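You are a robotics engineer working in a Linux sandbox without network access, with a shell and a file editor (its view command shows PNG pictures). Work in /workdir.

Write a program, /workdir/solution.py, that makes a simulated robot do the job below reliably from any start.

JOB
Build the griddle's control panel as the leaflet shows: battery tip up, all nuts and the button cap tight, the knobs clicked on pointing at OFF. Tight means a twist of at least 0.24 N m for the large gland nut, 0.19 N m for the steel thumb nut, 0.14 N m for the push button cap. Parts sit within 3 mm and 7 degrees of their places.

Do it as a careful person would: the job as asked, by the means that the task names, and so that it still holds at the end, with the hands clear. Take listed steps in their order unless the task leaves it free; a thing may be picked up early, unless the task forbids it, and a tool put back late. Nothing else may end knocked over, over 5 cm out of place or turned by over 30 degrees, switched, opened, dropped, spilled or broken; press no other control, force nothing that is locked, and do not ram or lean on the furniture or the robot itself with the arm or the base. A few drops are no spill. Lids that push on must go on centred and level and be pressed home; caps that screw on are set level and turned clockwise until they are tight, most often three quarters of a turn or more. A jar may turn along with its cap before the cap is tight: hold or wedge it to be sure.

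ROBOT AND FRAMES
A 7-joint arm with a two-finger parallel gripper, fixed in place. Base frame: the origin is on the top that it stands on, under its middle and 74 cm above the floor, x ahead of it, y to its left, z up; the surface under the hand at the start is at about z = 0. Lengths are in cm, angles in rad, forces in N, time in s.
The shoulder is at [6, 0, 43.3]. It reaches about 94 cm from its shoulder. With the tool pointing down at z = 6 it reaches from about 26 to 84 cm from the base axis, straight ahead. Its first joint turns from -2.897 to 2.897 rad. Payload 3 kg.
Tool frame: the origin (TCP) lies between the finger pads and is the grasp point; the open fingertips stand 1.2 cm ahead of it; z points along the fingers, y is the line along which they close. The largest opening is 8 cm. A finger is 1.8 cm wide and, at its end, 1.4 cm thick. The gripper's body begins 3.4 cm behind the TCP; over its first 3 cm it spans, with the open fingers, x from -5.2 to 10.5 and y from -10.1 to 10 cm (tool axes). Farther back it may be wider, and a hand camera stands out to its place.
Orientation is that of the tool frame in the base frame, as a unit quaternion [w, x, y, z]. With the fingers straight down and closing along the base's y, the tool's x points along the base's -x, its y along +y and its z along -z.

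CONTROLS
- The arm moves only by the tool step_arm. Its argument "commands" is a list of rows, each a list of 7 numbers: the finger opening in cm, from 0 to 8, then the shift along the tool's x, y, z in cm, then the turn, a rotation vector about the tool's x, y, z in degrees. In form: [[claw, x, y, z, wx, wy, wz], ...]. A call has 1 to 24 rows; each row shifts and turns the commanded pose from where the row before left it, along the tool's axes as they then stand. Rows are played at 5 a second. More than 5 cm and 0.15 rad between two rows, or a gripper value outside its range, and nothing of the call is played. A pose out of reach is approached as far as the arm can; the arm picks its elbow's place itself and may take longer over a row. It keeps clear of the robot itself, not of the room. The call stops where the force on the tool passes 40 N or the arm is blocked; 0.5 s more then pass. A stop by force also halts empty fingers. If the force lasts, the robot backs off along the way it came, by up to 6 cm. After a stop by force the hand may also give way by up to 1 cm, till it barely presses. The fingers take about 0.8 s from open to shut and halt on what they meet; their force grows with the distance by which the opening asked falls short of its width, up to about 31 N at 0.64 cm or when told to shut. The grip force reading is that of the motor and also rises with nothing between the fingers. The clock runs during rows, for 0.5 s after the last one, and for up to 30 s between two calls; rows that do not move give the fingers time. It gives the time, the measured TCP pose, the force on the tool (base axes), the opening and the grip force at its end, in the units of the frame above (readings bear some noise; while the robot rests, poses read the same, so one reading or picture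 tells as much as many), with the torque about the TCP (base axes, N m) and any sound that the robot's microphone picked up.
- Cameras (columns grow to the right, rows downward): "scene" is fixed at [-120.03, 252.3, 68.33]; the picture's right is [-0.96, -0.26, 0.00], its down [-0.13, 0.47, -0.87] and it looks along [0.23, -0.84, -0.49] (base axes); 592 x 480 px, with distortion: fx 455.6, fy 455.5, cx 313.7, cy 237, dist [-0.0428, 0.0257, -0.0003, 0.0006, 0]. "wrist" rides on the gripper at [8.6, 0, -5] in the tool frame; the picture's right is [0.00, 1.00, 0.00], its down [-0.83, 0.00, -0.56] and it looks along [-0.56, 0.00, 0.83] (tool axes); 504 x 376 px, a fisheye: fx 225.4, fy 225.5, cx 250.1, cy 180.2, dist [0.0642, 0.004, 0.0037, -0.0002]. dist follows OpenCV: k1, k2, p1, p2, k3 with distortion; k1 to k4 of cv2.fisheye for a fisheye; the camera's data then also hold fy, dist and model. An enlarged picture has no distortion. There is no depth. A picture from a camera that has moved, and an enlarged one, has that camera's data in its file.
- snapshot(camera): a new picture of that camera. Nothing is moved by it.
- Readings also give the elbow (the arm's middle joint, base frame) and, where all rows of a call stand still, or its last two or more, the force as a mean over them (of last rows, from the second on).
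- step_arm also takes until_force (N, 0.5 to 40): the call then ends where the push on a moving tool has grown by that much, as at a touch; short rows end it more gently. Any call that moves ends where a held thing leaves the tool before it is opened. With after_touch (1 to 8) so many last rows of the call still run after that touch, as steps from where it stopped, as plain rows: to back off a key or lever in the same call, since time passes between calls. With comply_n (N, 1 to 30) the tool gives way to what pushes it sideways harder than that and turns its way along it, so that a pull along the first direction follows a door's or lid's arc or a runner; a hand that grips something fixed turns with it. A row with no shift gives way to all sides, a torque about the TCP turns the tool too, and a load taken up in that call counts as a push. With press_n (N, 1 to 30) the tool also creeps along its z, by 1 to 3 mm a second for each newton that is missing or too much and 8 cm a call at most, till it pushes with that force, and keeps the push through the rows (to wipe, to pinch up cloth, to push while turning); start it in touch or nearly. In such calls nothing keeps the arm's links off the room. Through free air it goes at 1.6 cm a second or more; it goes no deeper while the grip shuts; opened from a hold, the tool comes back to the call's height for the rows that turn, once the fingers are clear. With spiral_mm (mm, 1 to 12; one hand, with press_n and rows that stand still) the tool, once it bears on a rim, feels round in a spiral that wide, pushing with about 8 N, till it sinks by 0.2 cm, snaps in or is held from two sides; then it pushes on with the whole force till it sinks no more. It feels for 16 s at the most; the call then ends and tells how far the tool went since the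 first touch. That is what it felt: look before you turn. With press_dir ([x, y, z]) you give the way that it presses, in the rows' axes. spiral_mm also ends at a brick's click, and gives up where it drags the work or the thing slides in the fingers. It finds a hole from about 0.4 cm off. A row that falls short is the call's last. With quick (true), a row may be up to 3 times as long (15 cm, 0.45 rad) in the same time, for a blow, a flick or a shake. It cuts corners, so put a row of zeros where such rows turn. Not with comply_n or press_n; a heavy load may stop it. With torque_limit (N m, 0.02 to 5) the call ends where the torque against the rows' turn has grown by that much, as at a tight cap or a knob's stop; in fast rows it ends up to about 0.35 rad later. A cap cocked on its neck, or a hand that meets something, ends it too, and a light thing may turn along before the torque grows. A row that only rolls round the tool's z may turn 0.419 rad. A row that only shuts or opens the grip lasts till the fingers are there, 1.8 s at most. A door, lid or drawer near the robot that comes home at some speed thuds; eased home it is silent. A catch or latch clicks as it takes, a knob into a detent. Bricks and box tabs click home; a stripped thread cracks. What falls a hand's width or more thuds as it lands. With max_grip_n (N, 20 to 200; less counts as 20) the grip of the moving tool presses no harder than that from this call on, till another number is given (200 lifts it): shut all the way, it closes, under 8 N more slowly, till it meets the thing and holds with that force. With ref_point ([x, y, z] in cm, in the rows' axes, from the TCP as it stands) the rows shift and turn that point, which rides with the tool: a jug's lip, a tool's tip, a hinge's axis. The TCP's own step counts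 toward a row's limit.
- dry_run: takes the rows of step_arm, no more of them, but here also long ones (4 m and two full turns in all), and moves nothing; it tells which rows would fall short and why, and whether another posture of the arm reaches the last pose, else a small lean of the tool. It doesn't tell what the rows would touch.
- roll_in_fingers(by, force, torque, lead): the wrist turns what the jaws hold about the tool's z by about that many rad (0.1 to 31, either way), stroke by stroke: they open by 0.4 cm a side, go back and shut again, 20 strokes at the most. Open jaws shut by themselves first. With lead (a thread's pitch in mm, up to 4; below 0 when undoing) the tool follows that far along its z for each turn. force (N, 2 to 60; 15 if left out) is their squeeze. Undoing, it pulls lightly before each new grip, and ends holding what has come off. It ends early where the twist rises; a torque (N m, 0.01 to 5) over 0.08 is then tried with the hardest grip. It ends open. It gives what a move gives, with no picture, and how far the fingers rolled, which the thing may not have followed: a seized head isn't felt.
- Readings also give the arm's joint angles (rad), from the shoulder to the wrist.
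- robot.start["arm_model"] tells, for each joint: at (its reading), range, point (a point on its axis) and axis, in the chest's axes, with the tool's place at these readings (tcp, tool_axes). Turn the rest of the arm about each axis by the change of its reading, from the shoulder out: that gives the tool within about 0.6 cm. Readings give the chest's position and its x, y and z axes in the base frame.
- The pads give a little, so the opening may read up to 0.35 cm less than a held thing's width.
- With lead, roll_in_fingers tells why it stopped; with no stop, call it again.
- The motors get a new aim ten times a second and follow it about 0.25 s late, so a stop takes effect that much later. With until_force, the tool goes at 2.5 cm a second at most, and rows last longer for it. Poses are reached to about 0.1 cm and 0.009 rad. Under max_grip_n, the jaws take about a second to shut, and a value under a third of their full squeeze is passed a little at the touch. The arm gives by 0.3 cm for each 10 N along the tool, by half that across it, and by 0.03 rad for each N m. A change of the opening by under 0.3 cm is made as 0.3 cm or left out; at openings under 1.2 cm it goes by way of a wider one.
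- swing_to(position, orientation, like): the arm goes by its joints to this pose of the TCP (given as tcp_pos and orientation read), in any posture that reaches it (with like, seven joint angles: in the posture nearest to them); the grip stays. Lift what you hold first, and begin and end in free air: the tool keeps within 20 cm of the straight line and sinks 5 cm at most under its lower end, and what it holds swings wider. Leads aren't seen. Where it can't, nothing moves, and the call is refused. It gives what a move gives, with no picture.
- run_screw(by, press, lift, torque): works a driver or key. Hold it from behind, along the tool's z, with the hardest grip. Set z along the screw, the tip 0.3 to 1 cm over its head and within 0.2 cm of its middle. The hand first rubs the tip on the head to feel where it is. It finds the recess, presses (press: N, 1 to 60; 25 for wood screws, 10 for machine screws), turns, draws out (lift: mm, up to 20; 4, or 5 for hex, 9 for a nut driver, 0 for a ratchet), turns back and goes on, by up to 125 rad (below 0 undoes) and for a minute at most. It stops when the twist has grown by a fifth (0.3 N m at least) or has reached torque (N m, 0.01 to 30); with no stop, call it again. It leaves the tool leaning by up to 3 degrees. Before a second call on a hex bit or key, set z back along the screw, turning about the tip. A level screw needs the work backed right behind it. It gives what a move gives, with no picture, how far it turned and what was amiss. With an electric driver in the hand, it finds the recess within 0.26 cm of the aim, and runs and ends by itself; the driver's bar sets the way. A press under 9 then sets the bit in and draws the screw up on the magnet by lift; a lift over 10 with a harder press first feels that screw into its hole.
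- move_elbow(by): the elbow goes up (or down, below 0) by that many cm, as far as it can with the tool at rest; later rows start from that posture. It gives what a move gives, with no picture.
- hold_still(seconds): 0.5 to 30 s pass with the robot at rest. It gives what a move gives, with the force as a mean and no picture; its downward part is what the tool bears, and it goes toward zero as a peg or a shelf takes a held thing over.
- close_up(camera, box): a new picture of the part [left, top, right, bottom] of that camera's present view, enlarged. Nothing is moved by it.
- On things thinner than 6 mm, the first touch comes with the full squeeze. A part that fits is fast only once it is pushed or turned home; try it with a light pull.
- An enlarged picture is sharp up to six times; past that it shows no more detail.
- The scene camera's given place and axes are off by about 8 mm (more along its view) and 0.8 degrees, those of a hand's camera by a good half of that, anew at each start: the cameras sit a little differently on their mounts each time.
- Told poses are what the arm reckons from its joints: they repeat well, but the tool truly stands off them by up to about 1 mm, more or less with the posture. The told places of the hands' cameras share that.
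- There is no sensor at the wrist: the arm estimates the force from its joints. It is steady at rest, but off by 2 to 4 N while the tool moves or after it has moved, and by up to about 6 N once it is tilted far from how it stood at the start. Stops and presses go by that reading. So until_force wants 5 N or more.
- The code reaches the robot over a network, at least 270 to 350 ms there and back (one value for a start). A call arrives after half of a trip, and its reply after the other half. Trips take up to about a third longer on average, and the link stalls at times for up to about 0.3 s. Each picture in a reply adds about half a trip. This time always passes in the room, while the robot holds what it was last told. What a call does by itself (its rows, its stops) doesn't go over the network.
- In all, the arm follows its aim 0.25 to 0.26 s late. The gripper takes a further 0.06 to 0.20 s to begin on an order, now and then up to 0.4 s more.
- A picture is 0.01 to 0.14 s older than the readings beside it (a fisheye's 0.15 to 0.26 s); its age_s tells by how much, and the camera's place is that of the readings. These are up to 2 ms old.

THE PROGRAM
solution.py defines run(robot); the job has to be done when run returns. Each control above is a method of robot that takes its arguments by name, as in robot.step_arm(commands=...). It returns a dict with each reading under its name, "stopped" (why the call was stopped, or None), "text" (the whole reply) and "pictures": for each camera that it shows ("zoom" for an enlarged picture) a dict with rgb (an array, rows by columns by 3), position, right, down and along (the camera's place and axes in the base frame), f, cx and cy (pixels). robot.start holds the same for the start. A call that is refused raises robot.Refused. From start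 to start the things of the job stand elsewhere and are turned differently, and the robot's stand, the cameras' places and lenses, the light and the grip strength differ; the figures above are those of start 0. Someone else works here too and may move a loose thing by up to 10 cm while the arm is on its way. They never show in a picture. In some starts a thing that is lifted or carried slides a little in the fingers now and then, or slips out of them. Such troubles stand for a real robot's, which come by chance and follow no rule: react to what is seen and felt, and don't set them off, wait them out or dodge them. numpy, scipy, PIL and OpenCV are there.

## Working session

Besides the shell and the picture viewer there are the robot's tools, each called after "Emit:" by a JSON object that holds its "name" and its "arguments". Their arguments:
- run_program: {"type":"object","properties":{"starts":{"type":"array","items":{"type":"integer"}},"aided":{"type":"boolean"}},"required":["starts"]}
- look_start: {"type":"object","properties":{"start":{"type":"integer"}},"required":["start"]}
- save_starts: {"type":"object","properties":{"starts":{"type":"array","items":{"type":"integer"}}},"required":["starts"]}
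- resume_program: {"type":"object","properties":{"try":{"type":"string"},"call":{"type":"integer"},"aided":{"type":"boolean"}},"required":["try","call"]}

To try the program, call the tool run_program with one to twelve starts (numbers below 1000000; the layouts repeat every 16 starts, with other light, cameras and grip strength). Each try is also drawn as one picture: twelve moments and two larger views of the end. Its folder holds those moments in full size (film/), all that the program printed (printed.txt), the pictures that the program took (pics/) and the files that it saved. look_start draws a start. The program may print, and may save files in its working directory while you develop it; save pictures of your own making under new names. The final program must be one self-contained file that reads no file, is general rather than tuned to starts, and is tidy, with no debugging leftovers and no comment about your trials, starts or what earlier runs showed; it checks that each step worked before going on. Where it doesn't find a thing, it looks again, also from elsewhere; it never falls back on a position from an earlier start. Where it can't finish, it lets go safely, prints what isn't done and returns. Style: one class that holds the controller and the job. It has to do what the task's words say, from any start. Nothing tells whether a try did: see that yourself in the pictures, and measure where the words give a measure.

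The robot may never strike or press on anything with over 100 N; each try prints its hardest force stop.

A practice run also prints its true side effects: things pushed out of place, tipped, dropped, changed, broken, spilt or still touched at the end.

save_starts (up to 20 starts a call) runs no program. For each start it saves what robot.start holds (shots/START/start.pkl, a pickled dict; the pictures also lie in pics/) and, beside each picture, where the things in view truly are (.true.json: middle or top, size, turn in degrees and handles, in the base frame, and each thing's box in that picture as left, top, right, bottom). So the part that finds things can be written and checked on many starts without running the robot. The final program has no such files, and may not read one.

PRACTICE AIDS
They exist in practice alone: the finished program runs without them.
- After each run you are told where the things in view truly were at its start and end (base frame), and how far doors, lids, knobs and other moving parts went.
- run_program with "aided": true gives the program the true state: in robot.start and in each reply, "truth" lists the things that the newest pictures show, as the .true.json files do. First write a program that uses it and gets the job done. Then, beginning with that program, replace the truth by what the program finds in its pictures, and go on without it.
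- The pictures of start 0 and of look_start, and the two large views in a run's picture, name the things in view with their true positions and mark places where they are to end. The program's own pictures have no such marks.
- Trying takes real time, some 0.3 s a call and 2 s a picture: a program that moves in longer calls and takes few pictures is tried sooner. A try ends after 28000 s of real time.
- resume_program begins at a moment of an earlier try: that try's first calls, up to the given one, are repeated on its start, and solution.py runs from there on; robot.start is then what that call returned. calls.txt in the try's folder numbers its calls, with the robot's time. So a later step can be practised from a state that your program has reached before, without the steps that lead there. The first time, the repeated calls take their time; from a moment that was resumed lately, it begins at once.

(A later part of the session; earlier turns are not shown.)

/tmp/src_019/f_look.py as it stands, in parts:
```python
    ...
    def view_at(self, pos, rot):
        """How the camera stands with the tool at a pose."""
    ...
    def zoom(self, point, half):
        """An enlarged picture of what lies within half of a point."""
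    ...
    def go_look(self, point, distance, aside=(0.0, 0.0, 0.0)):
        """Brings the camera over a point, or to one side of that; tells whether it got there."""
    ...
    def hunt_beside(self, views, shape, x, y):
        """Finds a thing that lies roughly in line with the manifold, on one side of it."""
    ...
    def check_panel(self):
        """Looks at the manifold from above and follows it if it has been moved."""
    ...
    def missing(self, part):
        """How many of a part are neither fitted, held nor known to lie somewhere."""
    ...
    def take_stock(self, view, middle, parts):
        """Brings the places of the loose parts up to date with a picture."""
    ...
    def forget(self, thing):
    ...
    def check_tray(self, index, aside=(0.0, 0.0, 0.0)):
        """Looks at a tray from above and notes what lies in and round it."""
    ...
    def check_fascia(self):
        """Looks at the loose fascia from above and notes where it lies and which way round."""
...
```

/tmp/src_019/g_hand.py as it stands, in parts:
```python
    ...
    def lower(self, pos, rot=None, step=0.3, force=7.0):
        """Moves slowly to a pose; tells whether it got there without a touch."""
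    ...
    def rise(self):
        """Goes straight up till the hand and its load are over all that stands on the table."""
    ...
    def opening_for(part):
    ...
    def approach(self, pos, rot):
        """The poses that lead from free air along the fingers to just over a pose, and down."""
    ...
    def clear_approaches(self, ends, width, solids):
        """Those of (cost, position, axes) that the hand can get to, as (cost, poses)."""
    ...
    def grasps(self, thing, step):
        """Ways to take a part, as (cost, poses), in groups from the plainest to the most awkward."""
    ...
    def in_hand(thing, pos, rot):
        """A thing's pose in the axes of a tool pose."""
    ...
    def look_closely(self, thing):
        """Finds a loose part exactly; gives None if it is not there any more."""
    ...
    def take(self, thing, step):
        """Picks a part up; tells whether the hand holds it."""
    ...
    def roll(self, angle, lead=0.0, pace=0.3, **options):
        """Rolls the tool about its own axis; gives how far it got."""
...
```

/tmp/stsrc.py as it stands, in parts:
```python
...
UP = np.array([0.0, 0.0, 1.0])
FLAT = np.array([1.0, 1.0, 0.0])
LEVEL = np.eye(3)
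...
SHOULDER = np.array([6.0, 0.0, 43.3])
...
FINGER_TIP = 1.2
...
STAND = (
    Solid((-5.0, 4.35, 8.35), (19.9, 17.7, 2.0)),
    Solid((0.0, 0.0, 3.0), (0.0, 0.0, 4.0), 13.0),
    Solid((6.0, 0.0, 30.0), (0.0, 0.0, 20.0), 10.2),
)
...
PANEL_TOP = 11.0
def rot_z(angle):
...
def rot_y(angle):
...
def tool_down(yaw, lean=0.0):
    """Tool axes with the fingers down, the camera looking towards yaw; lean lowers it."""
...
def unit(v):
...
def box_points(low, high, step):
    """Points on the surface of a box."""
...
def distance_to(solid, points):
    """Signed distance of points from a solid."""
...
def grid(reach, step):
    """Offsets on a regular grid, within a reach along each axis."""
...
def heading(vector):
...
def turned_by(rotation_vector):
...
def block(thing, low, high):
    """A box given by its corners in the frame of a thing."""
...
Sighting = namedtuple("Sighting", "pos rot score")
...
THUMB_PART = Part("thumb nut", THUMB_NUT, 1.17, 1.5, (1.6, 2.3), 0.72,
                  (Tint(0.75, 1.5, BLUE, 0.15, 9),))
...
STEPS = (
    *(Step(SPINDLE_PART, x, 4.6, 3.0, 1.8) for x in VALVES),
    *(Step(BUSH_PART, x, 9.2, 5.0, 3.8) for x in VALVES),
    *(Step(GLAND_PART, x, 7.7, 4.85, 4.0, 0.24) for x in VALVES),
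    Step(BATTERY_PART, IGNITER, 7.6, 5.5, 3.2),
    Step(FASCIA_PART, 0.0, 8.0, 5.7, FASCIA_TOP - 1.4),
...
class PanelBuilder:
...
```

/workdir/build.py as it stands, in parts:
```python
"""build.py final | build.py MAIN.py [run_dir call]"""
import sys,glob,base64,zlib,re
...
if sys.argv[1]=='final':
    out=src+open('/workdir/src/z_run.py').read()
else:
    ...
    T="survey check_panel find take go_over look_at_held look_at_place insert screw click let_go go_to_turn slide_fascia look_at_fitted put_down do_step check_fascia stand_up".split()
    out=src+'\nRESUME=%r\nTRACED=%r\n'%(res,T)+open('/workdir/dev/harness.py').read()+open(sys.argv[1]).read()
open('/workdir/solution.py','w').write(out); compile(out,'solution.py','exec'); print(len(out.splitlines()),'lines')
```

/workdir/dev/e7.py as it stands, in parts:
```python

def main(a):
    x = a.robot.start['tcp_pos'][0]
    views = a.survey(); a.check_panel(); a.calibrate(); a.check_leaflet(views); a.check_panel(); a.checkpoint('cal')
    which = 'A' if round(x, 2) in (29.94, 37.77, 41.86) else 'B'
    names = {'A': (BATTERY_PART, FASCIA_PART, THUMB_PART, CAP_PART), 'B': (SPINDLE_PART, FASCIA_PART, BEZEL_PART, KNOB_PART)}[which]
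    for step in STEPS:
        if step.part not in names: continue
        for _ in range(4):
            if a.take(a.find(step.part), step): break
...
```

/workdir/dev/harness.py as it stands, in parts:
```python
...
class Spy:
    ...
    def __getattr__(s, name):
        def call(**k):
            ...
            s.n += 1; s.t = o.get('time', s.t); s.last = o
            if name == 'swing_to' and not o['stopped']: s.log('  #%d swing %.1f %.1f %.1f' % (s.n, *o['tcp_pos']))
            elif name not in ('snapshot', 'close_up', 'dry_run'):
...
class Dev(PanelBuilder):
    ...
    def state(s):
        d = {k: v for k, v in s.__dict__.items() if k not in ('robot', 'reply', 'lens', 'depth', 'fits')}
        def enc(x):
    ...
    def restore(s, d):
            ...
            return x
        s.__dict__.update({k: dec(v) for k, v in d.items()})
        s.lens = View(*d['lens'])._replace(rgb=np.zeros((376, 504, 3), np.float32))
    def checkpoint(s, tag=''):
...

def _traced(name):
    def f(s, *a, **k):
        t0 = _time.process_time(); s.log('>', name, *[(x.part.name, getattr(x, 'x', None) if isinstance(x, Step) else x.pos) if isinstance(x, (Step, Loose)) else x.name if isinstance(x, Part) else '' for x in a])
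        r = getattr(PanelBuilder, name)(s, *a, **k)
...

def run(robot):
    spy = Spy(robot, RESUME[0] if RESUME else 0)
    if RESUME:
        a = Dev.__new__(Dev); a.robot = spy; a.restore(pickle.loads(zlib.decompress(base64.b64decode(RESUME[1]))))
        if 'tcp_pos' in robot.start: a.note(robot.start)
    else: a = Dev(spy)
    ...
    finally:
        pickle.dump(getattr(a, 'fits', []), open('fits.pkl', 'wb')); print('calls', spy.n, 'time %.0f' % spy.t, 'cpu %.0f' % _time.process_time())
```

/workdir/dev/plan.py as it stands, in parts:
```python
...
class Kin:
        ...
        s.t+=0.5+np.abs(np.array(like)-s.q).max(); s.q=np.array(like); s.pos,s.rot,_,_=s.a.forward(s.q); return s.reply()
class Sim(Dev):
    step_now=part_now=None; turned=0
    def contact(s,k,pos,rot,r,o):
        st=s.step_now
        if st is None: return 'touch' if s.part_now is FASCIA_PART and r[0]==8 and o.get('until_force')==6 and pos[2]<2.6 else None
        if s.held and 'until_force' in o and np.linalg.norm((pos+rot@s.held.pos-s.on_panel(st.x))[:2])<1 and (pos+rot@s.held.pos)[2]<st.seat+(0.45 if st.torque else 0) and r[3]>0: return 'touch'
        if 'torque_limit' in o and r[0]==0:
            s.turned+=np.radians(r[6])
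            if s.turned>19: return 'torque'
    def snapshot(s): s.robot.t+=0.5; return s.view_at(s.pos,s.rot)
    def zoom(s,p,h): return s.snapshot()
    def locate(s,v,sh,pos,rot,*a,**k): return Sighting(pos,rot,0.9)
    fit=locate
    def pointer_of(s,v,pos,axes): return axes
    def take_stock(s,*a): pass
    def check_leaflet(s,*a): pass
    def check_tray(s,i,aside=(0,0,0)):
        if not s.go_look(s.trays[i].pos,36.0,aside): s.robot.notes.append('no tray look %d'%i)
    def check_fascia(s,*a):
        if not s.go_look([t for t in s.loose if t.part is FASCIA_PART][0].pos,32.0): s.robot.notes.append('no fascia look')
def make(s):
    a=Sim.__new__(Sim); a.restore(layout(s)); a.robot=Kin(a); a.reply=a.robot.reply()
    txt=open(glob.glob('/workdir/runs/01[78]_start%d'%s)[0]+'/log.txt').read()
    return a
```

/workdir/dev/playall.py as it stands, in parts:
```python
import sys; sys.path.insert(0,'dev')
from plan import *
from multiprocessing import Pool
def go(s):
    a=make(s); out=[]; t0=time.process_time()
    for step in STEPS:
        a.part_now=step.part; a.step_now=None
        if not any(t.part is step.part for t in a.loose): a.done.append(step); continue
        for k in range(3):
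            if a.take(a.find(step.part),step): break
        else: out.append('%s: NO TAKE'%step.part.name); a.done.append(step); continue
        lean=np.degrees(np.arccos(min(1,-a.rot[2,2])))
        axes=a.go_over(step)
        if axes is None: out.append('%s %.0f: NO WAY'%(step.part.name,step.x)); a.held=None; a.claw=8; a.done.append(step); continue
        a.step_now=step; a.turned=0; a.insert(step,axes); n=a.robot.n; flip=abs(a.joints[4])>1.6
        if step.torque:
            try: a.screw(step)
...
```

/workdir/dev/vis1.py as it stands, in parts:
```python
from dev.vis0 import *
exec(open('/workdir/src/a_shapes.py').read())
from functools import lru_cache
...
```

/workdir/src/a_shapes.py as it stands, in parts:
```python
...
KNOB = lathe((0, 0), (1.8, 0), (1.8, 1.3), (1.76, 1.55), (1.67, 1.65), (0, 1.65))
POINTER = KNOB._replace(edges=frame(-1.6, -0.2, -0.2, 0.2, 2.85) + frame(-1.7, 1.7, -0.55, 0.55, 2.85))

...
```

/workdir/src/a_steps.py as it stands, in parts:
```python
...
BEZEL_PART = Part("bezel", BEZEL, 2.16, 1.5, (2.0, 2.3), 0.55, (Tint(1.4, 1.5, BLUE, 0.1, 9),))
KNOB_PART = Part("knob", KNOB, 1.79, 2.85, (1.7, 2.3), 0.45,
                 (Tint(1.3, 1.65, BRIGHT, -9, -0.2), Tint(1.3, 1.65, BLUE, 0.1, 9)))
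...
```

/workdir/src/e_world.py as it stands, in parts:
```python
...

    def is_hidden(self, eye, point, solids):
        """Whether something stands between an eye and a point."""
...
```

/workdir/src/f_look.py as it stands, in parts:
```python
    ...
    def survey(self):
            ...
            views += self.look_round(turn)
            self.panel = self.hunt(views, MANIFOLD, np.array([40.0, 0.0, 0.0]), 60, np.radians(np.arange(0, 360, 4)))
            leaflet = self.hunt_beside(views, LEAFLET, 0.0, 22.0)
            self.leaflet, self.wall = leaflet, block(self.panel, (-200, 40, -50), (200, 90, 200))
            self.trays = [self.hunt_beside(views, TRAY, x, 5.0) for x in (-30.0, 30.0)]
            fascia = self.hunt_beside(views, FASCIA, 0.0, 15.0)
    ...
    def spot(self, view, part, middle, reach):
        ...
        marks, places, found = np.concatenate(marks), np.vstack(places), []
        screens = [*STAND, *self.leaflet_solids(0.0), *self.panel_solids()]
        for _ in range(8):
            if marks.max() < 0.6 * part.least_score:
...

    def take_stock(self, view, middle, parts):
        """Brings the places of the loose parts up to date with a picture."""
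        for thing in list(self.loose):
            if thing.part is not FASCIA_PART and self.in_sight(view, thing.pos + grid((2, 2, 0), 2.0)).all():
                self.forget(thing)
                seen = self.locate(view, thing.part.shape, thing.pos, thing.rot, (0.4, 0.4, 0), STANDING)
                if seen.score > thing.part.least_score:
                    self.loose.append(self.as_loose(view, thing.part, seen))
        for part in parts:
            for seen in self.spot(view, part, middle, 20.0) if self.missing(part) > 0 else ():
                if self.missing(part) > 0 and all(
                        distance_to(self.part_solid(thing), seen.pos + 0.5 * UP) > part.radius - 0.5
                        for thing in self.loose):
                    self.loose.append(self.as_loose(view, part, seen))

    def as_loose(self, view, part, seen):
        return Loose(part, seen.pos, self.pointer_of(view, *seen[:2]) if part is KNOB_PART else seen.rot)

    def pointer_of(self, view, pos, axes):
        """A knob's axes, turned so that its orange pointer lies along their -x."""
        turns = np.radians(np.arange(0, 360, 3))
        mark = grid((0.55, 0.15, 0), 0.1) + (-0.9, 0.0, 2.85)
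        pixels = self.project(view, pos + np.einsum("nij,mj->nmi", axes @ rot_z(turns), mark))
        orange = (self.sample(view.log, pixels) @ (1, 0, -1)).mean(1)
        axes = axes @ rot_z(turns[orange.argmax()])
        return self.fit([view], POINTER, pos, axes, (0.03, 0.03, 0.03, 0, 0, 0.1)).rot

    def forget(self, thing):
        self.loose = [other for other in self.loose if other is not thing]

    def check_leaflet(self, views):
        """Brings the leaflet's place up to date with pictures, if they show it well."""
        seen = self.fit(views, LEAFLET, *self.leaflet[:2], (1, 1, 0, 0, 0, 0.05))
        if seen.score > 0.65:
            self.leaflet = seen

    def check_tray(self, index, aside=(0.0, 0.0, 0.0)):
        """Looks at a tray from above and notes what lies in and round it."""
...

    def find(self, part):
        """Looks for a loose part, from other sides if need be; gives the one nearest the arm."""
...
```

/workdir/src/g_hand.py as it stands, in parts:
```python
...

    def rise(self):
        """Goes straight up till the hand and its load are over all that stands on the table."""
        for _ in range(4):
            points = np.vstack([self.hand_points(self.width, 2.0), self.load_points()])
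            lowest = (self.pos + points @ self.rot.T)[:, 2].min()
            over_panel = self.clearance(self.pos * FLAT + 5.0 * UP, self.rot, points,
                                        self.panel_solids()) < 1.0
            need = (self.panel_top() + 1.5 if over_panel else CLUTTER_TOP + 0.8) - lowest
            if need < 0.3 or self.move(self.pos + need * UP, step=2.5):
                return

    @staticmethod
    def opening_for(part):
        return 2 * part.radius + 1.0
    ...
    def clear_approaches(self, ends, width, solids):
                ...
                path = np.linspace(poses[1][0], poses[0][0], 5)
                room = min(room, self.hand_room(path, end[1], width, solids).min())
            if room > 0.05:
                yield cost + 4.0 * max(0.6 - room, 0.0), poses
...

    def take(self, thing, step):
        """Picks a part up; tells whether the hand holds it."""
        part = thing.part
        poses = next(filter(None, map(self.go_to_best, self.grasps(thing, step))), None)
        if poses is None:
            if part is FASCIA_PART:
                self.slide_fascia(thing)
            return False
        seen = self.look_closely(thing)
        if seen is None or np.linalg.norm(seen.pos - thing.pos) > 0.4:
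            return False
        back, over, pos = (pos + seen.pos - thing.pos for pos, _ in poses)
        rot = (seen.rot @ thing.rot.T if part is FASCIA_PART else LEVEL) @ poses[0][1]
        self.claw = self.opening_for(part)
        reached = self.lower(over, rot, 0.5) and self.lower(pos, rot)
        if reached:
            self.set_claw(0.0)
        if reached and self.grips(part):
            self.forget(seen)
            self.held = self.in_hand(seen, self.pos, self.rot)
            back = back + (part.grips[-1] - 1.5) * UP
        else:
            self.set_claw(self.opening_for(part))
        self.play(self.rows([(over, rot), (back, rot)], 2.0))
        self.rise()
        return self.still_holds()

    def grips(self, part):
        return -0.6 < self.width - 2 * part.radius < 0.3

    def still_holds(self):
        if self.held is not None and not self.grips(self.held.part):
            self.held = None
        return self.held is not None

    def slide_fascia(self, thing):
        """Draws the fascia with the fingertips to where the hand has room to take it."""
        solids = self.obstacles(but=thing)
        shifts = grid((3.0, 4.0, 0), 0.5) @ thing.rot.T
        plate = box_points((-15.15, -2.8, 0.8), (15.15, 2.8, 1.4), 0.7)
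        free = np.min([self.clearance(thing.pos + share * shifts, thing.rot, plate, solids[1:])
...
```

```bash
cd /workdir; python - <<'E'
def sub(f,a,b):
    s=open(f).read(); assert s.count(a)==1,(f,a,s.count(a)); open(f,'w').write(s.replace(a,b))
sub('src/a_shapes.py','POINTER = KNOB._replace(edges=frame(-1.6, -0.2, -0.2, 0.2, 2.85) + frame(-1.7, 1.7, -0.55, 0.55, 2.85))','POINTER = Shape((), frame(-1.6, -0.2, -0.2, 0.2, 2.78))')
sub('src/a_steps.py','KNOB, 1.79, 2.85,','KNOB, 1.79, 2.8,')
f='src/f_look.py'; s=open(f).read()
i=s.index('    def take_stock('); j=s.index('    def forget(')
s=s[:i]+'''    def take_stock(self, view, middle, parts):
        """Brings the places of the loose parts up to date with a picture."""
        eye = self.camera(view)[0]
        for thing in list(self.loose):
            if (thing.part is not FASCIA_PART and self.in_sight(view, thing.pos + grid((2, 2, 0), 2.0)).all()
                    and not self.is_hidden(eye, thing.pos + thing.part.height * UP, self.screens())):
                self.forget(thing)
                seen = self.locate(view, thing.part.shape, thing.pos, thing.rot, (0.4, 0.4, 0), STANDING)
                if seen.score > thing.part.least_score:
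                    self.loose.append(self.as_loose(view, thing.part, seen))
        for part in parts:
            for seen in self.spot(view, part, middle, 20.0) if self.missing(part) > 0 else ():
                if self.missing(part) > 0 and all(
                        distance_to(self.part_solid(thing), seen.pos + 0.5 * UP) > part.radius - 0.5
                        for thing in self.loose):
                    self.loose.append(self.as_loose(view, part, seen))

    def as_loose(self, view, part, seen):
        """A sighting as a loose part; a knob's orange pointer is to lie along its -x."""
        if part is not KNOB_PART:
            return Loose(part, seen.pos, seen.rot)
        ways = seen.rot @ rot_z(np.radians(np.arange(0, 360, 3)))
        mark = grid((0.55, 0.15, 0), 0.1) + (-0.9, 0.0, 2.78)
        pixels = self.project(view, seen.pos + np.einsum("nij,mj->nmi", ways, mark))
        orange = (self.sample(view.log, pixels) @ (1, 0, -1)).mean(1)
        return Loose(part, seen.pos, self.pointer_near(view, seen.pos, ways[orange.argmax()], 9))

    def pointer_near(self, view, pos, axes, degrees):
        """A knob's axes, turned by so many degrees at most to suit the edges of its pointer."""
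        turns = np.arange(-degrees, degrees + 1)
        ways = axes @ rot_z(np.radians(turns))
        marks = np.array([self.score([view], POINTER, pos, way) for way in ways])
        return ways[np.argmax(marks - 0.006 * np.abs(turns))]

'''+s[j:]
s=s.replace("        screens = [*STAND, *self.leaflet_solids(0.0), *self.panel_solids()]\n        for _ in range(8):","        screens = self.screens()\n        for _ in range(8):")
s=s.replace('''    def check_tray(self, index, aside=(0.0, 0.0, 0.0)):''','''    def check_tray(self, index, aside):''')
i=s.index('    def find(')
s=s[:i]+'''    def check_spot(self, place, parts):
        """Looks at a place from above and notes which of these parts lie round it."""
        if self.go_look(place * FLAT, 36.0):
            self.take_stock(self.zoom(place * FLAT, 19.0), place * FLAT, parts)

    def find(self, part):
        """Looks for the loose parts of a kind, from other sides and all over the table if need be."""
        if part is FASCIA_PART:
            self.check_fascia()
        else:
            index = int(part in TRAY_PARTS[1])
            parts = TRAY_PARTS[index]
            self.check_tray(index, VIEWPOINTS[0])
            while self.slips:
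                self.check_spot(self.slips.pop(), parts)
            for aside in VIEWPOINTS[1:]:
                if any(self.missing(other) > 0 for other in parts):
                    self.check_tray(index, aside)
            for x, y in product((0.0, -20.0, 20.0, -44.0, 44.0), (12.0, -12.0)):
                if self.missing(part) > 0:
                    self.check_spot(self.panel.pos + self.panel.rot @ (x, y, 0.0), parts)
        known = [thing for thing in self.loose if thing.part is part]
        if not known:
            raise Failure(f"no {part.name} was found")
        return sorted(known, key=lambda thing: np.linalg.norm(thing.pos - self.panel.pos))
'''
s=s.replace('''            self.panel = self.hunt(views, MANIFOLD, np.array([40.0, 0.0, 0.0]), 60, np.radians(np.arange(0, 360, 4)))
            leaflet = self.hunt_beside(views, LEAFLET, 0.0, 22.0)
            self.leaflet, self.wall = leaflet, block(self.panel, (-200, 40, -50), (200, 90, 200))
''','''            yaws = np.radians(np.arange(0, 360, 4))
            self.panel = self.hunt(views, MANIFOLD, np.array([40.0, 0.0, 0.0]), 60, yaws)
            self.leaflet = self.hunt_beside(views, LEAFLET, 0.0, 22.0)
            self.wall = block(self.panel, (-200, 40, -50), (200, 90, 200))
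''')
open(f,'w').write(s)
sub('src/e_world.py','''    def is_hidden(self''','''    def screens(self):
        """The large things that may hide a part."""
        return [*STAND, *self.leaflet_solids(0.0), *self.panel_solids()]

    def is_hidden(self''')

f='src/g_hand.py'; s=open(f).read()
i=s.index('    def rise('); j=s.index('    @staticmethod\n    def opening_for')
s=s[:i]+'''    def rise(self):
        """Goes straight up till the hand and its load are over the panel and the loose parts."""
        for _ in range(4):
            heights = np.arange(0.0, 20.0, 0.5)
            rooms = self.air_rooms(self.pos + heights[:, None] * UP, self.rot)[:2].min(0)
            need = heights[np.argmax(rooms > 0.5)]
            if need == 0.0 or self.move(self.pos + need * UP, step=2.5):
                return

'''+s[j:]
s=s.replace('''                room = min(room, self.hand_room(path, end[1], width, solids).min())
''','''                room = min(room, self.hand_room(path, end[1], width, solids).min(),
                           self.clearance(path, end[1], self.load_points(), solids).min())
''')
i=s.index('    def take(')
s=s[:i]+'''    def take(self, thing, step):
        """Picks a part up; tells whether the hand holds it."""
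        part = thing.part
        poses = next(filter(None, map(self.go_to_best, self.grasps(thing, step))), None)
        if poses is None:
            if part is FASCIA_PART:
                self.slide_fascia(thing)
            return False
        seen = self.look_closely(thing)
        if seen is None or np.linalg.norm(seen.pos - thing.pos) > 0.4:
            return False
        back, over, pos = (pos + seen.pos - thing.pos for pos, _ in poses)
        rot = (seen.rot @ thing.rot.T if part is FASCIA_PART else LEVEL) @ poses[0][1]
        self.claw = self.opening_for(part)
        reached = self.lower(over, rot, 0.5) and self.lower(pos, rot)
        if reached:
            self.set_claw(0.0)
        if reached and self.grips(part):
            self.forget(seen)
            self.held = self.in_hand(seen, self.pos, self.rot)
            back = back + (part.grips[-1] - 1.5) * UP
        elif reached:
            self.set_claw(self.opening_for(part))
        self.play(self.rows([(over, rot)] * int(self.pos[2] < over[2]) + [(back, rot)], 2.0))
        self.rise()
        return self.held is not None

    def grips(self, part):
        return -0.6 < self.width - 2 * part.radius < 0.3

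    def slide_fascia(self, thing):
        """Draws the fascia with the fingertips towards where the hand has room to take it."""
        solids = self.obstacles(but=thing)
        shifts = grid((3.0, 5.0, 0), 0.5) @ thing.rot.T
        plate = box_points((-15.15, -2.8, 0.8), (15.15, 2.8, 1.4), 0.7)
        free = np.min([self.clearance(thing.pos + share * shifts, thing.rot, plate, solids[1:])
                       for share in (0.3, 0.6, 1.0)], axis=0)
        grasp = tool_down(heading(thing.rot[:, 0]))
        width = self.opening_for(FASCIA_PART)
        room = np.min([self.hand_room(thing.pos + 0.4 * shifts + 1.7 * UP, grasp @ rot_z(turn), width, solids)
                       for turn in (0.0, np.pi)], axis=0)
        shift = shifts[np.argmax(np.minimum(room, 1.0) + 3.0 * np.minimum(free, 0.6)
                                 - 0.02 * np.linalg.norm(shifts, axis=1))]
        ends = []
        for turn, lean, aside in product((-np.pi / 2, np.pi / 2), (0.0, -0.3, 0.3), (0.0, 0.7, 1.4)):
            rot = grasp @ rot_z(turn) @ rot_y(-lean)
            tip = thing.pos - aside * unit(shift) + (1.7 + 0.9 * abs(lean)) * UP
            pos = tip - FINGER_TIP * rot[:, 2]
            if self.hand_room(pos + shift, rot, 8.0, solids) > 0.3:
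                ends.append((3.0 * abs(lean) - aside, pos, rot))
        poses = ends and self.go_to_best(
            [(cost, poses + [(poses[-1][0] + shift, poses[-1][1])])
             for cost, poses in self.clear_approaches(ends, 8.0, solids)])
        if poses:
            self.claw = 8.0
            if self.lower(*poses[1], 0.5) and not self.lower(poses[2][0] - UP, step=0.1, force=6.0):
                self.move(self.pos + shift, step=0.3, press_n=8.0)
            self.move(self.pos + 2.0 * UP)
            self.rise()

    def put_down(self):
        """Sets the held part upright on a free spot where the hand has room; tells whether it did."""
        part, solids = self.held.part, self.obstacles()
        spots = [self.panel.pos + self.panel.rot @ (0.0, 12.0, 0.0) + grid((9, 3, 0), 1.5) @ self.panel.rot.T]
        spots += [tray.pos + 0.4 * UP + grid((6, 9, 0), 3.0) @ tray.rot.T for tray in self.trays]
        spots, options = np.vstack(spots), []
        turns = np.array([0.0, np.pi]) if part is FASCIA_PART else np.arange(0, 2 * np.pi, np.pi / 6)
        ways = self.panel.rot @ rot_z(turns)
        body = (self.load_points() - self.held.pos) @ self.held.rot
        free = self.clearance(spots, self.panel.rot, body * FLAT + 1.2 * UP, solids)
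        for spot in spots[np.argsort(-free)[:np.sum(free > 0.7)]]:
            room = self.hand_room(spot + 2.0 * UP, ways @ tool_down(0.0), self.opening_for(part) + 1.0, solids)
            cost = 6.0 * np.mean(room < 0.5) + 0.06 * abs(np.linalg.norm(spot[:2] - SHOULDER[:2]) - 45.0)
            options.append((cost, spot))
        ends = [(cost, *self.tool_for(spot + 0.2 * UP, axes))
                for cost, spot in sorted(options, key=lambda option: option[0])[:8] for axes in ways]
        poses = ends and self.go_to_best(list(self.clear_approaches(ends, self.opening_for(part), solids)))
        if not poses:
            return False
        (back, rot), (over, _), (pos, _) = poses
        self.lower(over, rot, 0.5)
        self.lower(pos - 0.5 * UP, rot, 0.15, 6.0)
        self.loose.append(Loose(part, self.on_floor(self.foot()), rot_z(heading((rot @ self.held.rot)[:, 0]))))
        self.held = None
        self.set_claw(self.opening_for(part))
        self.play(self.rows([(over, rot), (back, rot)], 2.0))
        self.rise()
        return True

    # ------------------------------------------------------------------ bringing it to its place

    def foot(self):
        return self.pos + self.rot @ self.held.pos

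    def tool_for(self, foot, axes, held=None):
        """The tool pose that puts a held part at a pose."""
        held = held or self.held
        rot = axes @ held.rot.T
        return foot - rot @ held.pos, rot

    def placings(self, step, held):
        """Ways to bring a held part to its place, as (cost, poses)."""
        part, place, solids = step.part, self.on_panel(step.x), self.obstacles(but_at=step.x)
        high = max(step.mouth + 2.5 + part.radius, PANEL_TOP + 1.0) * UP
        low = max(step.seat + 0.3, step.mouth - 3.0 if part is BATTERY_PART else 0.0) * UP
        width, options = self.opening_for(part), []
        for turn in (0.0,) if part in KEYED else np.arange(0, 2 * np.pi, np.pi / 12):
            axes = self.panel.rot @ rot_z(turn)
            poses = [self.tool_for(place + z, axes, held) for z in (high, low)]
            room = self.hand_room(*poses[1], width, solids)
            if room < 0.1:
                continue
            cost = 4.0 * max(0.6 - room, 0.0)
            if part is FASCIA_PART:
                for side in (8.5, -8.5):
                    aside = self.tool_for(place + high + side * axes[:, 1], axes, held)
                    if self.air_room(*aside) > 0.5:
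                        options.append((cost, [aside] + poses))
                continue
            cost += 3.0 * self.is_hidden(self.view_at(*poses[0]).pos, place + step.mouth * UP, solids)
            options.append((cost, poses))
            for count in (2, 4) if step.torque else ():
                turned = [self.tool_for(place + step.seat * UP, axes @ rot_z(-0.4 * (k + 1)), held)
                          for k in range(count)]
                if min(self.hand_room(*pose, width, solids) for pose in turned) > 0.3:
                    options.append((cost - 0.3 * count, poses + turned, 0.4 * count))
        return options

    def placing_cost(self, step, held):
        return min([cost + self.posture_for(*way)[0] for cost, *way in self.placings(step, held)],
                   default=np.inf)

    def look_at_held(self):
        """Finds exactly how the part sits in the fingers, also if it has slid or tipped in them."""
        part = self.held.part
        foot, axes = self.foot(), self.rot @ self.held.rot
        if part is FASCIA_PART:
            ahead = np.sign(axes[:, 0] @ self.rot[:, 0]) * axes[:, 0]
            views = [self.zoom(foot + x * ahead + 1.4 * UP, 3.5) for x in (7.0, -12.0)]
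            slack = (0.2, 0.1, 0.2, 0.01, 0.03, 0.02)
        else:
            half = max(2.3 + 0.3 * part.radius, 0.6 * part.height)
            views = [self.zoom(foot + axes[:, 2] * part.height / 2, half)]
            slack = (0.1, 0.1, 0.3, 0.02, 0.02, 0)
        best = None
        for tips, reach in (((0.0,), (0.3, 0.2, 0.4)), (np.arange(-4, 5) * 0.08, (0.8, 0.4, 1.2))):
            for tip in tips:
                turn = turned_by(tip * self.rot[:, 1])
                seen = self.locate(views[0], part.shape, self.pos + turn @ (foot - self.pos), turn @ axes,
                                   reach, slack)
                seen = self.fit(views, part.shape, *seen[:2], slack)
                best = seen if best is None or seen.score > best.score + 0.02 else best
            if best.score > (0.42 if part is FASCIA_PART else 0.52):
                break
        if best.score < 0.33:
            return False
        rot = self.pointer_near(views[0], *best[:2], 15) if part is KNOB_PART else best.rot
        self.held = self.in_hand(Loose(part, best.pos, rot), self.pos, self.rot)
        return True

    def look_at_place(self, step):
        """Finds exactly where the held part has to go, and moves the panel's frame onto it."""
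        x = step.x
        if step.part is FASCIA_PART:
            x = VALVES[1] if self.rot[:, 0] @ self.panel.rot[:, 0] > 0 else IGNITER
        view = self.zoom(self.on_panel(x, min(step.mouth, 8.0) - 1.0), 3.2)
        seen = self.locate(view, self.station(x), self.on_panel(x), LEVEL, (0.8, 0.8, 0), STANDING)
        if seen.score < 0.38:
            return False
        shift = seen.pos - self.on_panel(x)
        self.panel = self.panel._replace(pos=self.panel.pos + shift)
        return step.part not in KEYED or np.linalg.norm(shift) < 0.4

    def line_up(self, step):
        """Brings the held part over its place; gives the axes that it is to have there, or None."""
        for _ in range(4):
            before = self.held
            poses = before.rot[2, 2] < -0.97 and self.go_to_best(self.placings(step, before))
            if not poses or not self.look_at_held():
                return None
            if (np.linalg.norm(self.held.pos - before.pos) > 0.5
                    or np.linalg.norm(self.held.rot - before.rot) > 0.15):
                continue
            if self.look_at_place(step):
                return self.panel.rot if step.part in KEYED else rot_z(heading(poses[0][1] @ before.rot[:, 0]))
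            self.variety += 1.0
            self.check_panel()
        return None

    # ------------------------------------------------------------------ fitting it

    def insert(self, step, axes):
        """Lowers the held part onto or into its place; tells whether it is caught there."""
        place = self.on_panel(step.x)
        deepest = step.mouth - 3.0 if step.part is BATTERY_PART else step.seat - 0.3
        if step.part is FASCIA_PART:
            self.move(*self.tool_for(place + self.foot()[2] * UP, axes))
        self.settle(*self.tool_for(place + (step.mouth + 0.5) * UP, axes))
        for attempt in range(3):
            if attempt:
                self.feel_round()
            if self.foot()[2] > step.caught:
                self.lower(self.pos + (deepest - self.foot()[2]) * UP, step=0.25)
            if self.foot()[2] < step.caught:
                return True
        self.rise()
        return False

    def feel_round(self):
        """Feels for the way in with a part that bears on a rim."""
        self.play([[self.claw, 0, 0, 0, 0, 0, 0]] * 4, press_n=8.0, spiral_mm=3.0,
                  press_dir=(-UP @ self.rot).tolist())

    def let_go(self):
        part, self.held = self.held.part, None
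        self.set_claw(self.opening_for(part))
        self.rise()

    def snap_on(self, depth, force):
        """Pushes down; tells whether a knob was heard to click."""
        self.lower(self.pos - depth * UP, step=0.1, force=force)
        return "snap" in str(self.reply.get("heard"))

    def roll_rows(self, angle, lead=0.0, pace=0.33):
        """The rows that roll the tool about its own axis, following a thread's lead."""
        count = int(abs(angle) / pace) + 1
        row = (self.claw, 0, 0, lead * angle / (2 * np.pi * count), 0, 0, np.degrees(angle / count))
        return [[float(v) for v in row]] * count

    def start_thread(self, step):
        """Turns the held part onto its thread as far as the hand can."""
        foot, axes = self.foot(), self.rot @ self.held.rot
        solids, poses = self.obstacles(but_at=step.x), []
        for angle in np.arange(0.14, min(3.2, self.limits[6, 1] - self.joints[6] - 0.15), 0.14):
            pose = self.tool_for(foot - (0.08 + PITCH * angle / (2 * np.pi)) * UP, rot_z(-angle) @ axes)
            if self.hand_room(*pose, self.opening_for(step.part), solids) < 0.25:
                break
            poses.append(pose)
        self.play(self.rows(poses, turn=0.145), torque_limit=0.3)

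    def go_to_turn(self, step, longest=4.5):
        """Brings the open hand over a fitted part where it can roll farthest; gives that angle."""
        pos, pitch = self.on_panel(step.x, step.seat + step.part.grips[0]), np.pi / 36
        rots, solids = tool_down(-pitch * np.arange(72)), self.obstacles(but_at=step.x)
        free = np.min([self.hand_room(pos + z * UP, rots, self.opening_for(step.part), solids)
                       for z in (0.0, 2.0, 4.0)], axis=0) > 0.25
        options = []
        for first in np.flatnonzero(free & (~np.roll(free, 1) | (np.arange(72) % 6 == 0))):
            most = np.argmin(np.r_[np.roll(free, -first)[:int(longest / pitch) + 1], False]) - 1
            for count in {most, 3 * most // 4, most // 2} - {0, 1, 2}:
                turns = np.linspace(0, count * pitch, count // 6 + 2)[1:]
                poses = self.approach(pos, rots[first]) + [(pos, rots[first] @ rot_z(t)) for t in turns]
                options.append((2.0 * longest / turns[-1], poses, turns[-1] + 0.2))
        poses = self.go_to_best(options)
        if poses is None:
            raise Failure(f"the hand has no room to turn the {step.part.name}")
        return heading((poses[0][1].T @ poses[-1][1])[:, 0]) % (2 * np.pi)

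    def resists(self, step, angle):
        """Turns the gripped part on in small steps; tells whether it is tight beyond doubt."""
        twists = [0.0, 0.0]
        for _ in range(int(min(angle, 0.85) / 0.09)):
            self.play(self.roll_rows(0.09))
            twists.append(self.torque[2])
            if min(twists[-2:]) > step.torque + 0.2:
                return True
        return np.mean(sorted(twists)[-3:]) > max(step.torque + 0.06, 0.25)

    def tighten(self, step):
        """Screws a part down stroke by stroke; tells whether it got tight."""
        part, stroke = step.part, self.go_to_turn(step)
        seen = self.look_at_fitted(step)
        if seen is None:
            return False
        rot, turned, stiff, tight = tool_down(heading(-self.rot[:, 0])), 0.0, False, False
        self.claw = self.opening_for(part)
        if not self.lower(seen.pos + part.grips[0] * UP, rot, 0.5):
            self.rise()
            return False
        while not tight and turned < 8.0 + 75.0 * max(seen.pos[2] - step.seat, 0.0):
            height = max(seen.pos[2] - PITCH * turned / (2 * np.pi), step.seat + 0.05) + part.grips[0]
            rows = self.rows([(seen.pos * FLAT + height * UP, rot)]) + [[0.0] * 7]
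            self.claw = 0.0
            if stiff:
                self.play(rows)
                stiff, tight = False, self.grips(part) and self.resists(step, stroke)
            else:
                stiff = not self.play(rows + self.roll_rows(stroke, PITCH), torque_limit=0.27)
            if not self.grips(part):
                turned = np.inf
            got = (heading((rot.T @ self.rot)[:, 0]) + 0.5) % (2 * np.pi) - 0.5
            turned += max(got, 0.3)
            self.claw = self.opening_for(part)
            self.play([[self.claw, 0, 0, 0, 0, 0, 0]] + ([] if tight else self.roll_rows(-got, pace=0.41)))
        self.rise()
        return tight

    def push_home(self, step):
        """Takes hold of a part that sits too high, or a knob that is askew, and works it home."""
        part = step.part
        if part is FASCIA_PART:
            self.lower(self.on_panel(step.x, step.seat + 1.0) + (self.pos - self.panel.pos) * FLAT)
            return
        self.go_to_turn(step, 0.6)
        self.rise()

    def look_at_fitted(self, step):
        """How the camera shows a part that is on its place, however high; None if it does not."""
        place = self.on_panel(step.x, step.seat)
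        if step.part is FASCIA_PART:
            view = self.zoom(place + 1.4 * UP, 10.0)
            seen = self.locate(view, FASCIA, place, self.panel.rot, (0.2, 0.2, 0.6),
                               (0.2, 0.2, 0.3, 0, 0.02, 0.01))
        else:
            view = self.zoom(place + (step.part.height - 0.8) * UP, 3.5)
            station = self.station(step.x)
            shape = Shape(placed(step.part.shape, 0.0, 0.0, step.seat), (), station.floor, station.turned)
            seen = self.locate(view, shape, self.on_panel(step.x, 0.4), LEVEL, (0.0, 0.0, 0.9),
                               (0.1, 0.1, 0.3, 0, 0, 0))
            seen = seen._replace(pos=seen.pos + step.seat * UP)
        return self.as_loose(view, step.part, seen) if seen.score > 0.33 else None
'''
open(f,'w').write(s)
E
```

```text
(no output)
```

```bash
cd /workdir; python - <<'E'
f='src/g_hand.py'; s=open(f).read()
i=s.index('    def push_home('); j=s.index('    def look_at_fitted(')
s=s[:i]+'''    def click(self, step, seen, force):
        """Presses a knob home with the shut fingers; tells whether it clicked."""
        self.go_to_turn(step, 0.6)
        self.set_claw(0.0)
        touch = seen.pos + (step.part.height + FINGER_TIP) * UP
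        self.settle(touch + 0.5 * UP, tool_down(heading(-self.rot[:, 0])))
        self.lower(touch - 1.8 * UP, step=0.1, force=force)
        clicked = "snap" in str(self.reply.get("heard"))
        self.claw = self.opening_for(step.part)
        self.move(touch + 3.0 * UP, step=2.0)
        return clicked

'''+s[j:]
i=s.index('    def snap_on('); j=s.index('    def roll_rows(')
s=s[:i]+s[j:]
s=s.replace("        self.claw = self.opening_for(step.part)\n        self.move(touch + 3.0 * UP, step=2.0)\n","        self.move(touch + 3.0 * UP, step=2.0)\n        self.set_claw(self.opening_for(step.part))\n")
open(f,'w').write(s)
open('src/h_job.py','w').write('''
    def inspect(self, step):
        """Looks for a part on its place, from other sides if need be."""
        seen = self.look_at_fitted(step)
        for aside in VIEWPOINTS[1:]:
            if seen is None:
                self.check_panel()
                self.go_look(self.on_panel(step.x, step.seat + 2.0), 16.0, aside)
                seen = self.look_at_fitted(step)
        return seen

    def finish(self, step):
        """Makes a part that has been let go on its place fast; tells whether it is home.

        A part that sits badly is taken up again.
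        """
        part = step.part
        fast = not step.torque and part is not KNOB_PART
        for attempt in range(5):
            seen = self.inspect(step)
            if seen is None:
                self.slips.append(self.on_panel(step.x))
                return False
            high = seen.pos[2] - step.seat
            askew = abs(heading(seen.rot[:, 0] @ self.panel.rot)) if part in KEYED else 0.0
            if fast and high < 0.25 and askew < 0.115:
                return True
            if step.torque:
                fast = self.tighten(step)
            elif part is KNOB_PART and (attempt or high < 0.6 and askew < 0.07):
                fast = self.click(step, seen, 24.0 + 3.0 * attempt) or attempt > 1
            else:
                self.loose.append(seen)
                self.take(seen, step)
                return False
        raise Failure(f"the {part.name} does not go home")

    # ------------------------------------------------------------------ the job

    def prepare(self):
        """Finds the work and calibrates the camera on it."""
        views = self.survey()
        self.check_panel()
        if not self.calibrate():
            self.check_panel()
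            self.calibrate()
        self.check_leaflet(views)
        if not self.check_panel():
            raise Failure("the manifold is not seen well enough")

    def try_step(self, step, attempt):
        """One go at a step, from wherever the last one ended; tells whether it is done."""
        if self.held is None:
            if step.part is FASCIA_PART:
                self.check_panel()
            known = self.find(step.part)
            if not self.take(known[0 if known[0].pos[2] > 1.0 else attempt % len(known)], step):
                return False
        axes = self.line_up(step)
        if axes is None:
            self.put_down()
        if axes is None or not self.insert(step, axes):
            return False
        if step.torque:
            self.start_thread(step)
        self.let_go()
        return self.finish(step)

    def do_step(self, step):
        for attempt in range(12):
            self.variety = 0.6 * min(attempt, 4)
            try:
                if self.try_step(step, attempt):
                    return
            except Slip:
                self.slips.append(self.pos)
                self.rise()
                self.set_claw(self.opening_for(step.part))
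                if np.linalg.norm((self.pos - self.on_panel(step.x))[:2]) < 4.0 and self.finish(step):
                    return
        raise Failure(f"the {step.part.name} could not be fitted")

    def stand_clear(self):
        """Sets down what the hand still holds and takes the hand away from the work."""
        try:
            self.rise()
            if self.held is not None and not self.put_down():
                self.lower(self.pos * FLAT, step=0.4)
                self.let_go()
        except Slip:
            self.rise()
        self.claw = 8.0
        if self.panel is None or not self.check_panel():
            self.move(self.pos + 5.0 * UP)

    def build(self):
        try:
            self.prepare()
            for step in STEPS:
                self.do_step(step)
                self.done.append(step)
        except (Failure, Slip, self.robot.Refused) as trouble:
            print(f"Stopped: {trouble}.")
        self.stand_clear()
        left = [step.part.name for step in STEPS[len(self.done):]]
        print("Not done: " + ", ".join(left) + "." if left else "The control panel is built.")
''')
open('src/z_run.py','w').write('''

def run(robot):
    PanelBuilder(robot).build()
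''')
s=open('build.py').read()
import re
s=re.sub(r'T="[^"]*"','T="survey check_panel check_spot take line_up look_at_held look_at_place insert feel_round tighten resists click go_to_turn slide_fascia look_at_fitted put_down try_step check_fascia stand_up finish"',s)
open('build.py','w').write(s)
s=open('dev/harness.py').read()
s=s.replace("s.log('  #%d swing %.1f %.1f %.1f' % (s.n, *o['tcp_pos']))","s.log('  #%d swing %.1f %.1f %.1f' % (s.n, *o['tcp_pos']), np.round(o['joint angles'], 1).tolist(), o.get('heard') or '')")
s=s.replace("d = {k: v for k, v in s.__dict__.items() if k not in ('robot', 'reply', 'lens', 'depth', 'fits')}","d = {k: v for k, v in s.__dict__.items() if k not in ('robot', 'reply', 'lens', 'depth', 'fits', 'dice')}")
s=s.replace("        s.__dict__.update({k: dec(v) for k, v in d.items()})\n","        s.slips, s.dice, s.variety = [], np.random.default_rng(0), 0.0\n        s.__dict__.update({k: dec(v) for k, v in d.items()})\n")
s=s.replace("def _traced(name):","""    def do_step(s, step):
        s.checkpoint('before ' + step.part.name); t = s.robot.t; s.tries = 0
        try: return super().do_step(step)
        finally: s.summary = getattr(s, 'summary', '') + ' %s%s:%.0f' % (step.part.name.split()[-1][:3], '(%d)' % s.tries if s.tries > 1 else '', s.robot.t - t)
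    def note(s, reply):
        try: return super().note(reply)
        except Slip:
            s.log('SLIP at', s.pos); print('SLIP', s.robot.n, s.pos); raise

def _traced(name):""")
s=s.replace("t0 = _time.process_time(); s.log('>', name,","if name == 'try_step': s.tries += 1\n        t0 = _time.process_time(); s.log('>', name,")
s=s.replace("print('calls', spy.n,","print(getattr(a, 'summary', ''), '| calls', spy.n,")
open('dev/harness.py','w').write(s)
open('dev/full.py','w').write('''
def main(a):
    if RESUME:
        a.prepare = lambda: None
        global STEPS
        todo, a.do_step = a.do_step, lambda step: a.done.remove(step) if step in a.done else todo(step)
    a.build()
''')
# offline play-through
s=open('dev/plan.py').read()
i=s.index('class Sim(Dev)'); j=s.index('def make(s)')
s=s[:i]+'''class Sim(Dev):
    step_now=part_now=None; turned=0; z=None
    def checkpoint(s,*a): pass
    def contact(s,k,pos,rot,r,o):
        st=s.step_now
        if st is None: return None
        if s.part_now is FASCIA_PART and r[0]==8 and o.get('until_force')==6 and pos[2]<2.6: return 'touch'
        if o.get('press_n') and r[0]==8:
            t=[t for t in s.loose if t.part is FASCIA_PART][0]; s.forget(t); s.loose.append(t._replace(pos=t.pos+0.33*(pos-k.pos)))
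        if s.held and 'until_force' in o and r[3]>0:
            foot=pos+rot@s.held.pos
            if np.linalg.norm((foot-s.on_panel(st.x))[:2])<1 and foot[2]<st.seat+(0.45 if st.torque else 0): return 'touch'
        if 'torque_limit' in o and r[0]==0:
            s.turned+=np.radians(r[6])
            if s.turned>(38 if st.part is THUMB_PART else 17): return 'torque'
    def snapshot(s): s.robot.t+=0.5; return s.view_at(s.pos,s.rot)
    def zoom(s,p,h): return s.snapshot()
    def locate(s,v,sh,pos,rot,*a,**k): return Sighting(pos,rot,0.9)
    fit=locate
    def look_at_fitted(s,st): return Loose(st.part,s.on_panel(st.x,st.seat+(0.6 if st.torque and s.turned<10 else 0)),s.panel.rot)
    def as_loose(s,v,part,seen): return Loose(part,seen.pos,seen.rot)
    def pointer_near(s,v,pos,axes,d): return axes
    def resists(s,*a): return True
    def click(s,*a): super().click(*a); return True
    def missing(s,p): return 0
    def take_stock(s,*a): pass
    def check_leaflet(s,*a): pass
    def check_tray(s,i,aside=(0,0,0)):
        if not s.go_look(s.trays[i].pos,36.0,aside): s.robot.notes.append('no tray look %d'%i)
    def check_fascia(s,*a):
        if not s.go_look([t for t in s.loose if t.part is FASCIA_PART][0].pos,32.0): s.robot.notes.append('no fascia look')
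    def try_step(s,st,k):
        s.tries+=1; return super().try_step(st,k)
    def put_down(s):
        lean=np.degrees(np.arccos(-s.held.rot[2,2])); r=super().put_down(); s.robot.notes.append('down %s %.0f %s'%(s.part_now.name,lean,r)); return r
    def slide_fascia(s,t):
        super().slide_fascia(t); s.robot.notes.append('slide %.1f'%np.linalg.norm([u for u in s.loose if u.part is FASCIA_PART][0].pos-t.pos))
    def go_to_turn(s,st,*a):
        r=super().go_to_turn(st,*a)
        if not a and r<2.5: s.robot.notes.append('%s stroke %.1f'%(st.part.name[:3],r))
        return r
'''+s[j:]
s=s.replace("    txt=open(glob.glob('/workdir/runs/01[78]_start%d'%s)[0]+'/log.txt').read()\n","    if a.wall is None or True: a.wall=block(a.panel,(-200,40,-50),(200,90,200))\n")
s=s.replace("a.restore(layout(s));","a.wall=None; a.restore(layout(s));")
open('dev/plan.py','w').write(s)
open('dev/playall.py','w').write('''import sys; sys.path.insert(0,'dev')
from plan import *
from multiprocessing import Pool
def go(s):
    a=make(s); t0=time.process_time()
    for step in STEPS:
        a.part_now=step.part; a.step_now=step; a.turned=0
        if any(t.part is step.part for t in a.loose):
            try: a.do_step(step)
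            except Failure as e: a.robot.notes.append('FAIL '+str(e)); a.held=None
        a.done.append(step)
    return '%d t%.0f cpu%.0f %s\\n    %s'%(s,a.robot.t,time.process_time()-t0,a.summary,a.robot.notes[:14])
with Pool(2) as p:
    for r in p.imap(go,[int(x) for x in sys.argv[1:]] or range(16)): print(r,flush=True)
''')
E
python build.py final && time OMP_NUM_THREADS=1 python dev/playall.py
```

```text
< truncated: earlier output is in /tmp/bash_jobs.1000/5fa64bc2942f/stdout >
fas(2):56 nut(2):167 nut:179 cap(12):176 bez:32 bez:30 kno:44 kno:40
    ['down valve spindle 0 True', 'down valve spindle 0 True', 'down valve spindle 0 True', 'down valve spindle nan True', 'down valve spindle 0 True', 'down valve spindle 0 True', 'down valve spindle 0 True', 'down valve spindle 0 True', 'down valve spindle 0 True', 'down valve spindle nan True', 'down valve spindle nan True', 'down valve spindle 0 True', 'FAIL the valve spindle could not be fitted', 'gla stroke 1.4']
1 t884 cpu52  spi:29 spi:36 bus:32 nut:84 nut:83 bat:27 fas:38 nut:121 nut:109 cap(12):178 bez:30 bez:32 kno:46 kno:38
    ['gla stroke 2.4', 'gla stroke 2.1', 'FAIL the button cap could not be fitted']
2 t1080 cpu87  spi:40 spi:40 bus:35 bus:36 nut:73 nut:75 bat:27 fas(5):126 nut:114 nut(2):183 cap(12):184 bez:33 bez:28 kno:47 kno:39
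    ['slide 0.5', 'slide 0.6', 'slide 0.4', 'slide 0.2', 'down thumb nut 43 True', 'thu stroke 1.7', 'FAIL the button cap could not be fitted', 'no tray look 1']
3 t1008 cpu69  spi:30 spi:37 bus:32 bus:33 nut:77 nut:87 bat:33 fas(2):58 nut(2):152 nut:148 cap(12):180 bez:30 bez:31 kno:41 kno:40
    ['short at [25.5 -6.9 14.9]', 'short at [25.5 -6.9 14.9]', 'gla stroke 1.7', 'slide 1.9', 'down thumb nut 20 True', 'thu stroke 1.5', 'FAIL the button cap could not be fitted']
4 t1740 cpu163  spi:30 spi(12):728 bus:30 bus:33 nut:75 nut:93 bat:32 fas(3):81 nut(2):155 nut:154 cap(12):186 bez:29 bez:31 kno:41 kno:41
    ['down valve spindle 0 True', 'down valve spindle nan True', 'down valve spindle 0 True', 'down valve spindle 0 True', 'down valve spindle 0 True', 'down valve spindle 0 True', 'down valve spindle nan True', 'down valve spindle nan True', 'down valve spindle nan True', 'down valve spindle 0 True', 'down valve spindle 0 True', 'down valve spindle 0 True', 'FAIL the valve spindle could not be fitted', 'gla stroke 1.4']
5 t1000 cpu71  spi:30 spi:32 bus:34 bus:33 nut:76 nut:75 bat:29 fas(2):67 nut:111 nut:139 cap(12):190 bez:35 bez:31 kno:41 kno(2):78
    ['slide 1.9', 'thu stroke 1.7', 'FAIL the button cap could not be fitted', 'down knob nan True']
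6 t883 cpu61  spi:24 spi:26 bus:28 bus:29 nut:77 nut:75 bat:25 fas(2):54 nut:112 nut:108 cap(12):184 bez:31 bez:29 kno:37 kno:42
    ['slide 1.9', 'FAIL the button cap could not be fitted']
7 t1742 cpu148  spi:36 spi(12):784 bus:31 bus:31 nut:85 nut:105 bat:32 fas(2):57 nut:106 nut:157 cap(12):176 bez:31 bez:30 kno:40 kno:40
    ['short at [25.8 -6.4 15. ]', 'short at [25.8 -6.4 15. ]', 'down valve spindle 0 True', 'down valve spindle 0 True', 'down valve spindle 0 True', 'down valve spindle 0 True', 'down valve spindle 0 True', 'down valve spindle 0 True', 'down valve spindle 0 True', 'down valve spindle 0 True', 'down valve spindle 0 True', 'down valve spindle 0 True', 'down valve spindle 0 True', 'down valve spindle 0 True']
8 t1354 cpu108  spi:30 spi(6):327 bus(2):61 bus:33 nut:82 nut:94 bat:32 fas(2):55 nut(2):156 nut:155 cap(12):177 bez:31 bez:31 kno:49 kno:41
    ['down valve spindle 0 True', 'down valve spindle 0 True', 'down valve spindle 0 True', 'down valve spindle 0 True', 'down valve spindle 0 True', 'short at [24.7  7.4 14.9]', 'short at [24.7  7.4 14.9]', 'down seal bush 43 True', 'gla stroke 1.9', 'gla stroke 1.4', 'slide 1.0', 'down thumb nut 20 True', 'thu stroke 1.4', 'FAIL the button cap could not be fitted']
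9 t991 cpu75  spi:34 spi:40 bus:33 bus:40 nut:86 nut:73 bat:27 fas(2):54 nut:116 nut(2):163 cap(12):180 bez:32 bez:28 kno:46 kno:39
    ['slide 1.5', 'down thumb nut 43 True', 'FAIL the button cap could not be fitted', 'no tray look 1']
10 t1005 cpu58  spi:35 spi:29 bus:33 bus:32 nut:90 nut(2):107 bat:34 fas(3):77 nut:143 nut:108 cap(12):174 bez:29 bez:30 kno:42 kno:40
    ['short at [ 24.4 -10.1  15. ]', 'short at [ 24.4 -10.1  15. ]', 'gla stroke 1.5', 'down gland nut 32 True', 'gla stroke 2.4', 'short at [24.4 -2.3 12.7]', 'short at [24.4 -2.3 12.7]', 'slide 1.4', 'slide 0.7', 'thu stroke 1.6', 'FAIL the button cap could not be fitted']
Still running in the background as job /tmp/bash_jobs.1000/5fa64bc2942f (pid 4851)./workdir/dev/plan.py:84: RuntimeWarning: invalid value encountered in arccos
  lean=np.degrees(np.arccos(-s.held.rot[2,2])); r=super().put_down(); s.robot.notes.append('down %s %.0f %s'%(s.part_now.name,lean,r)); return r
/workdir/dev/plan.py:84: RuntimeWarning: invalid value encountered in arccos
  lean=np.degrees(np.arccos(-s.held.rot[2,2])); r=super().put_down(); s.robot.notes.append('down %s %.0f %s'%(s.part_now.name,lean,r)); return r
```

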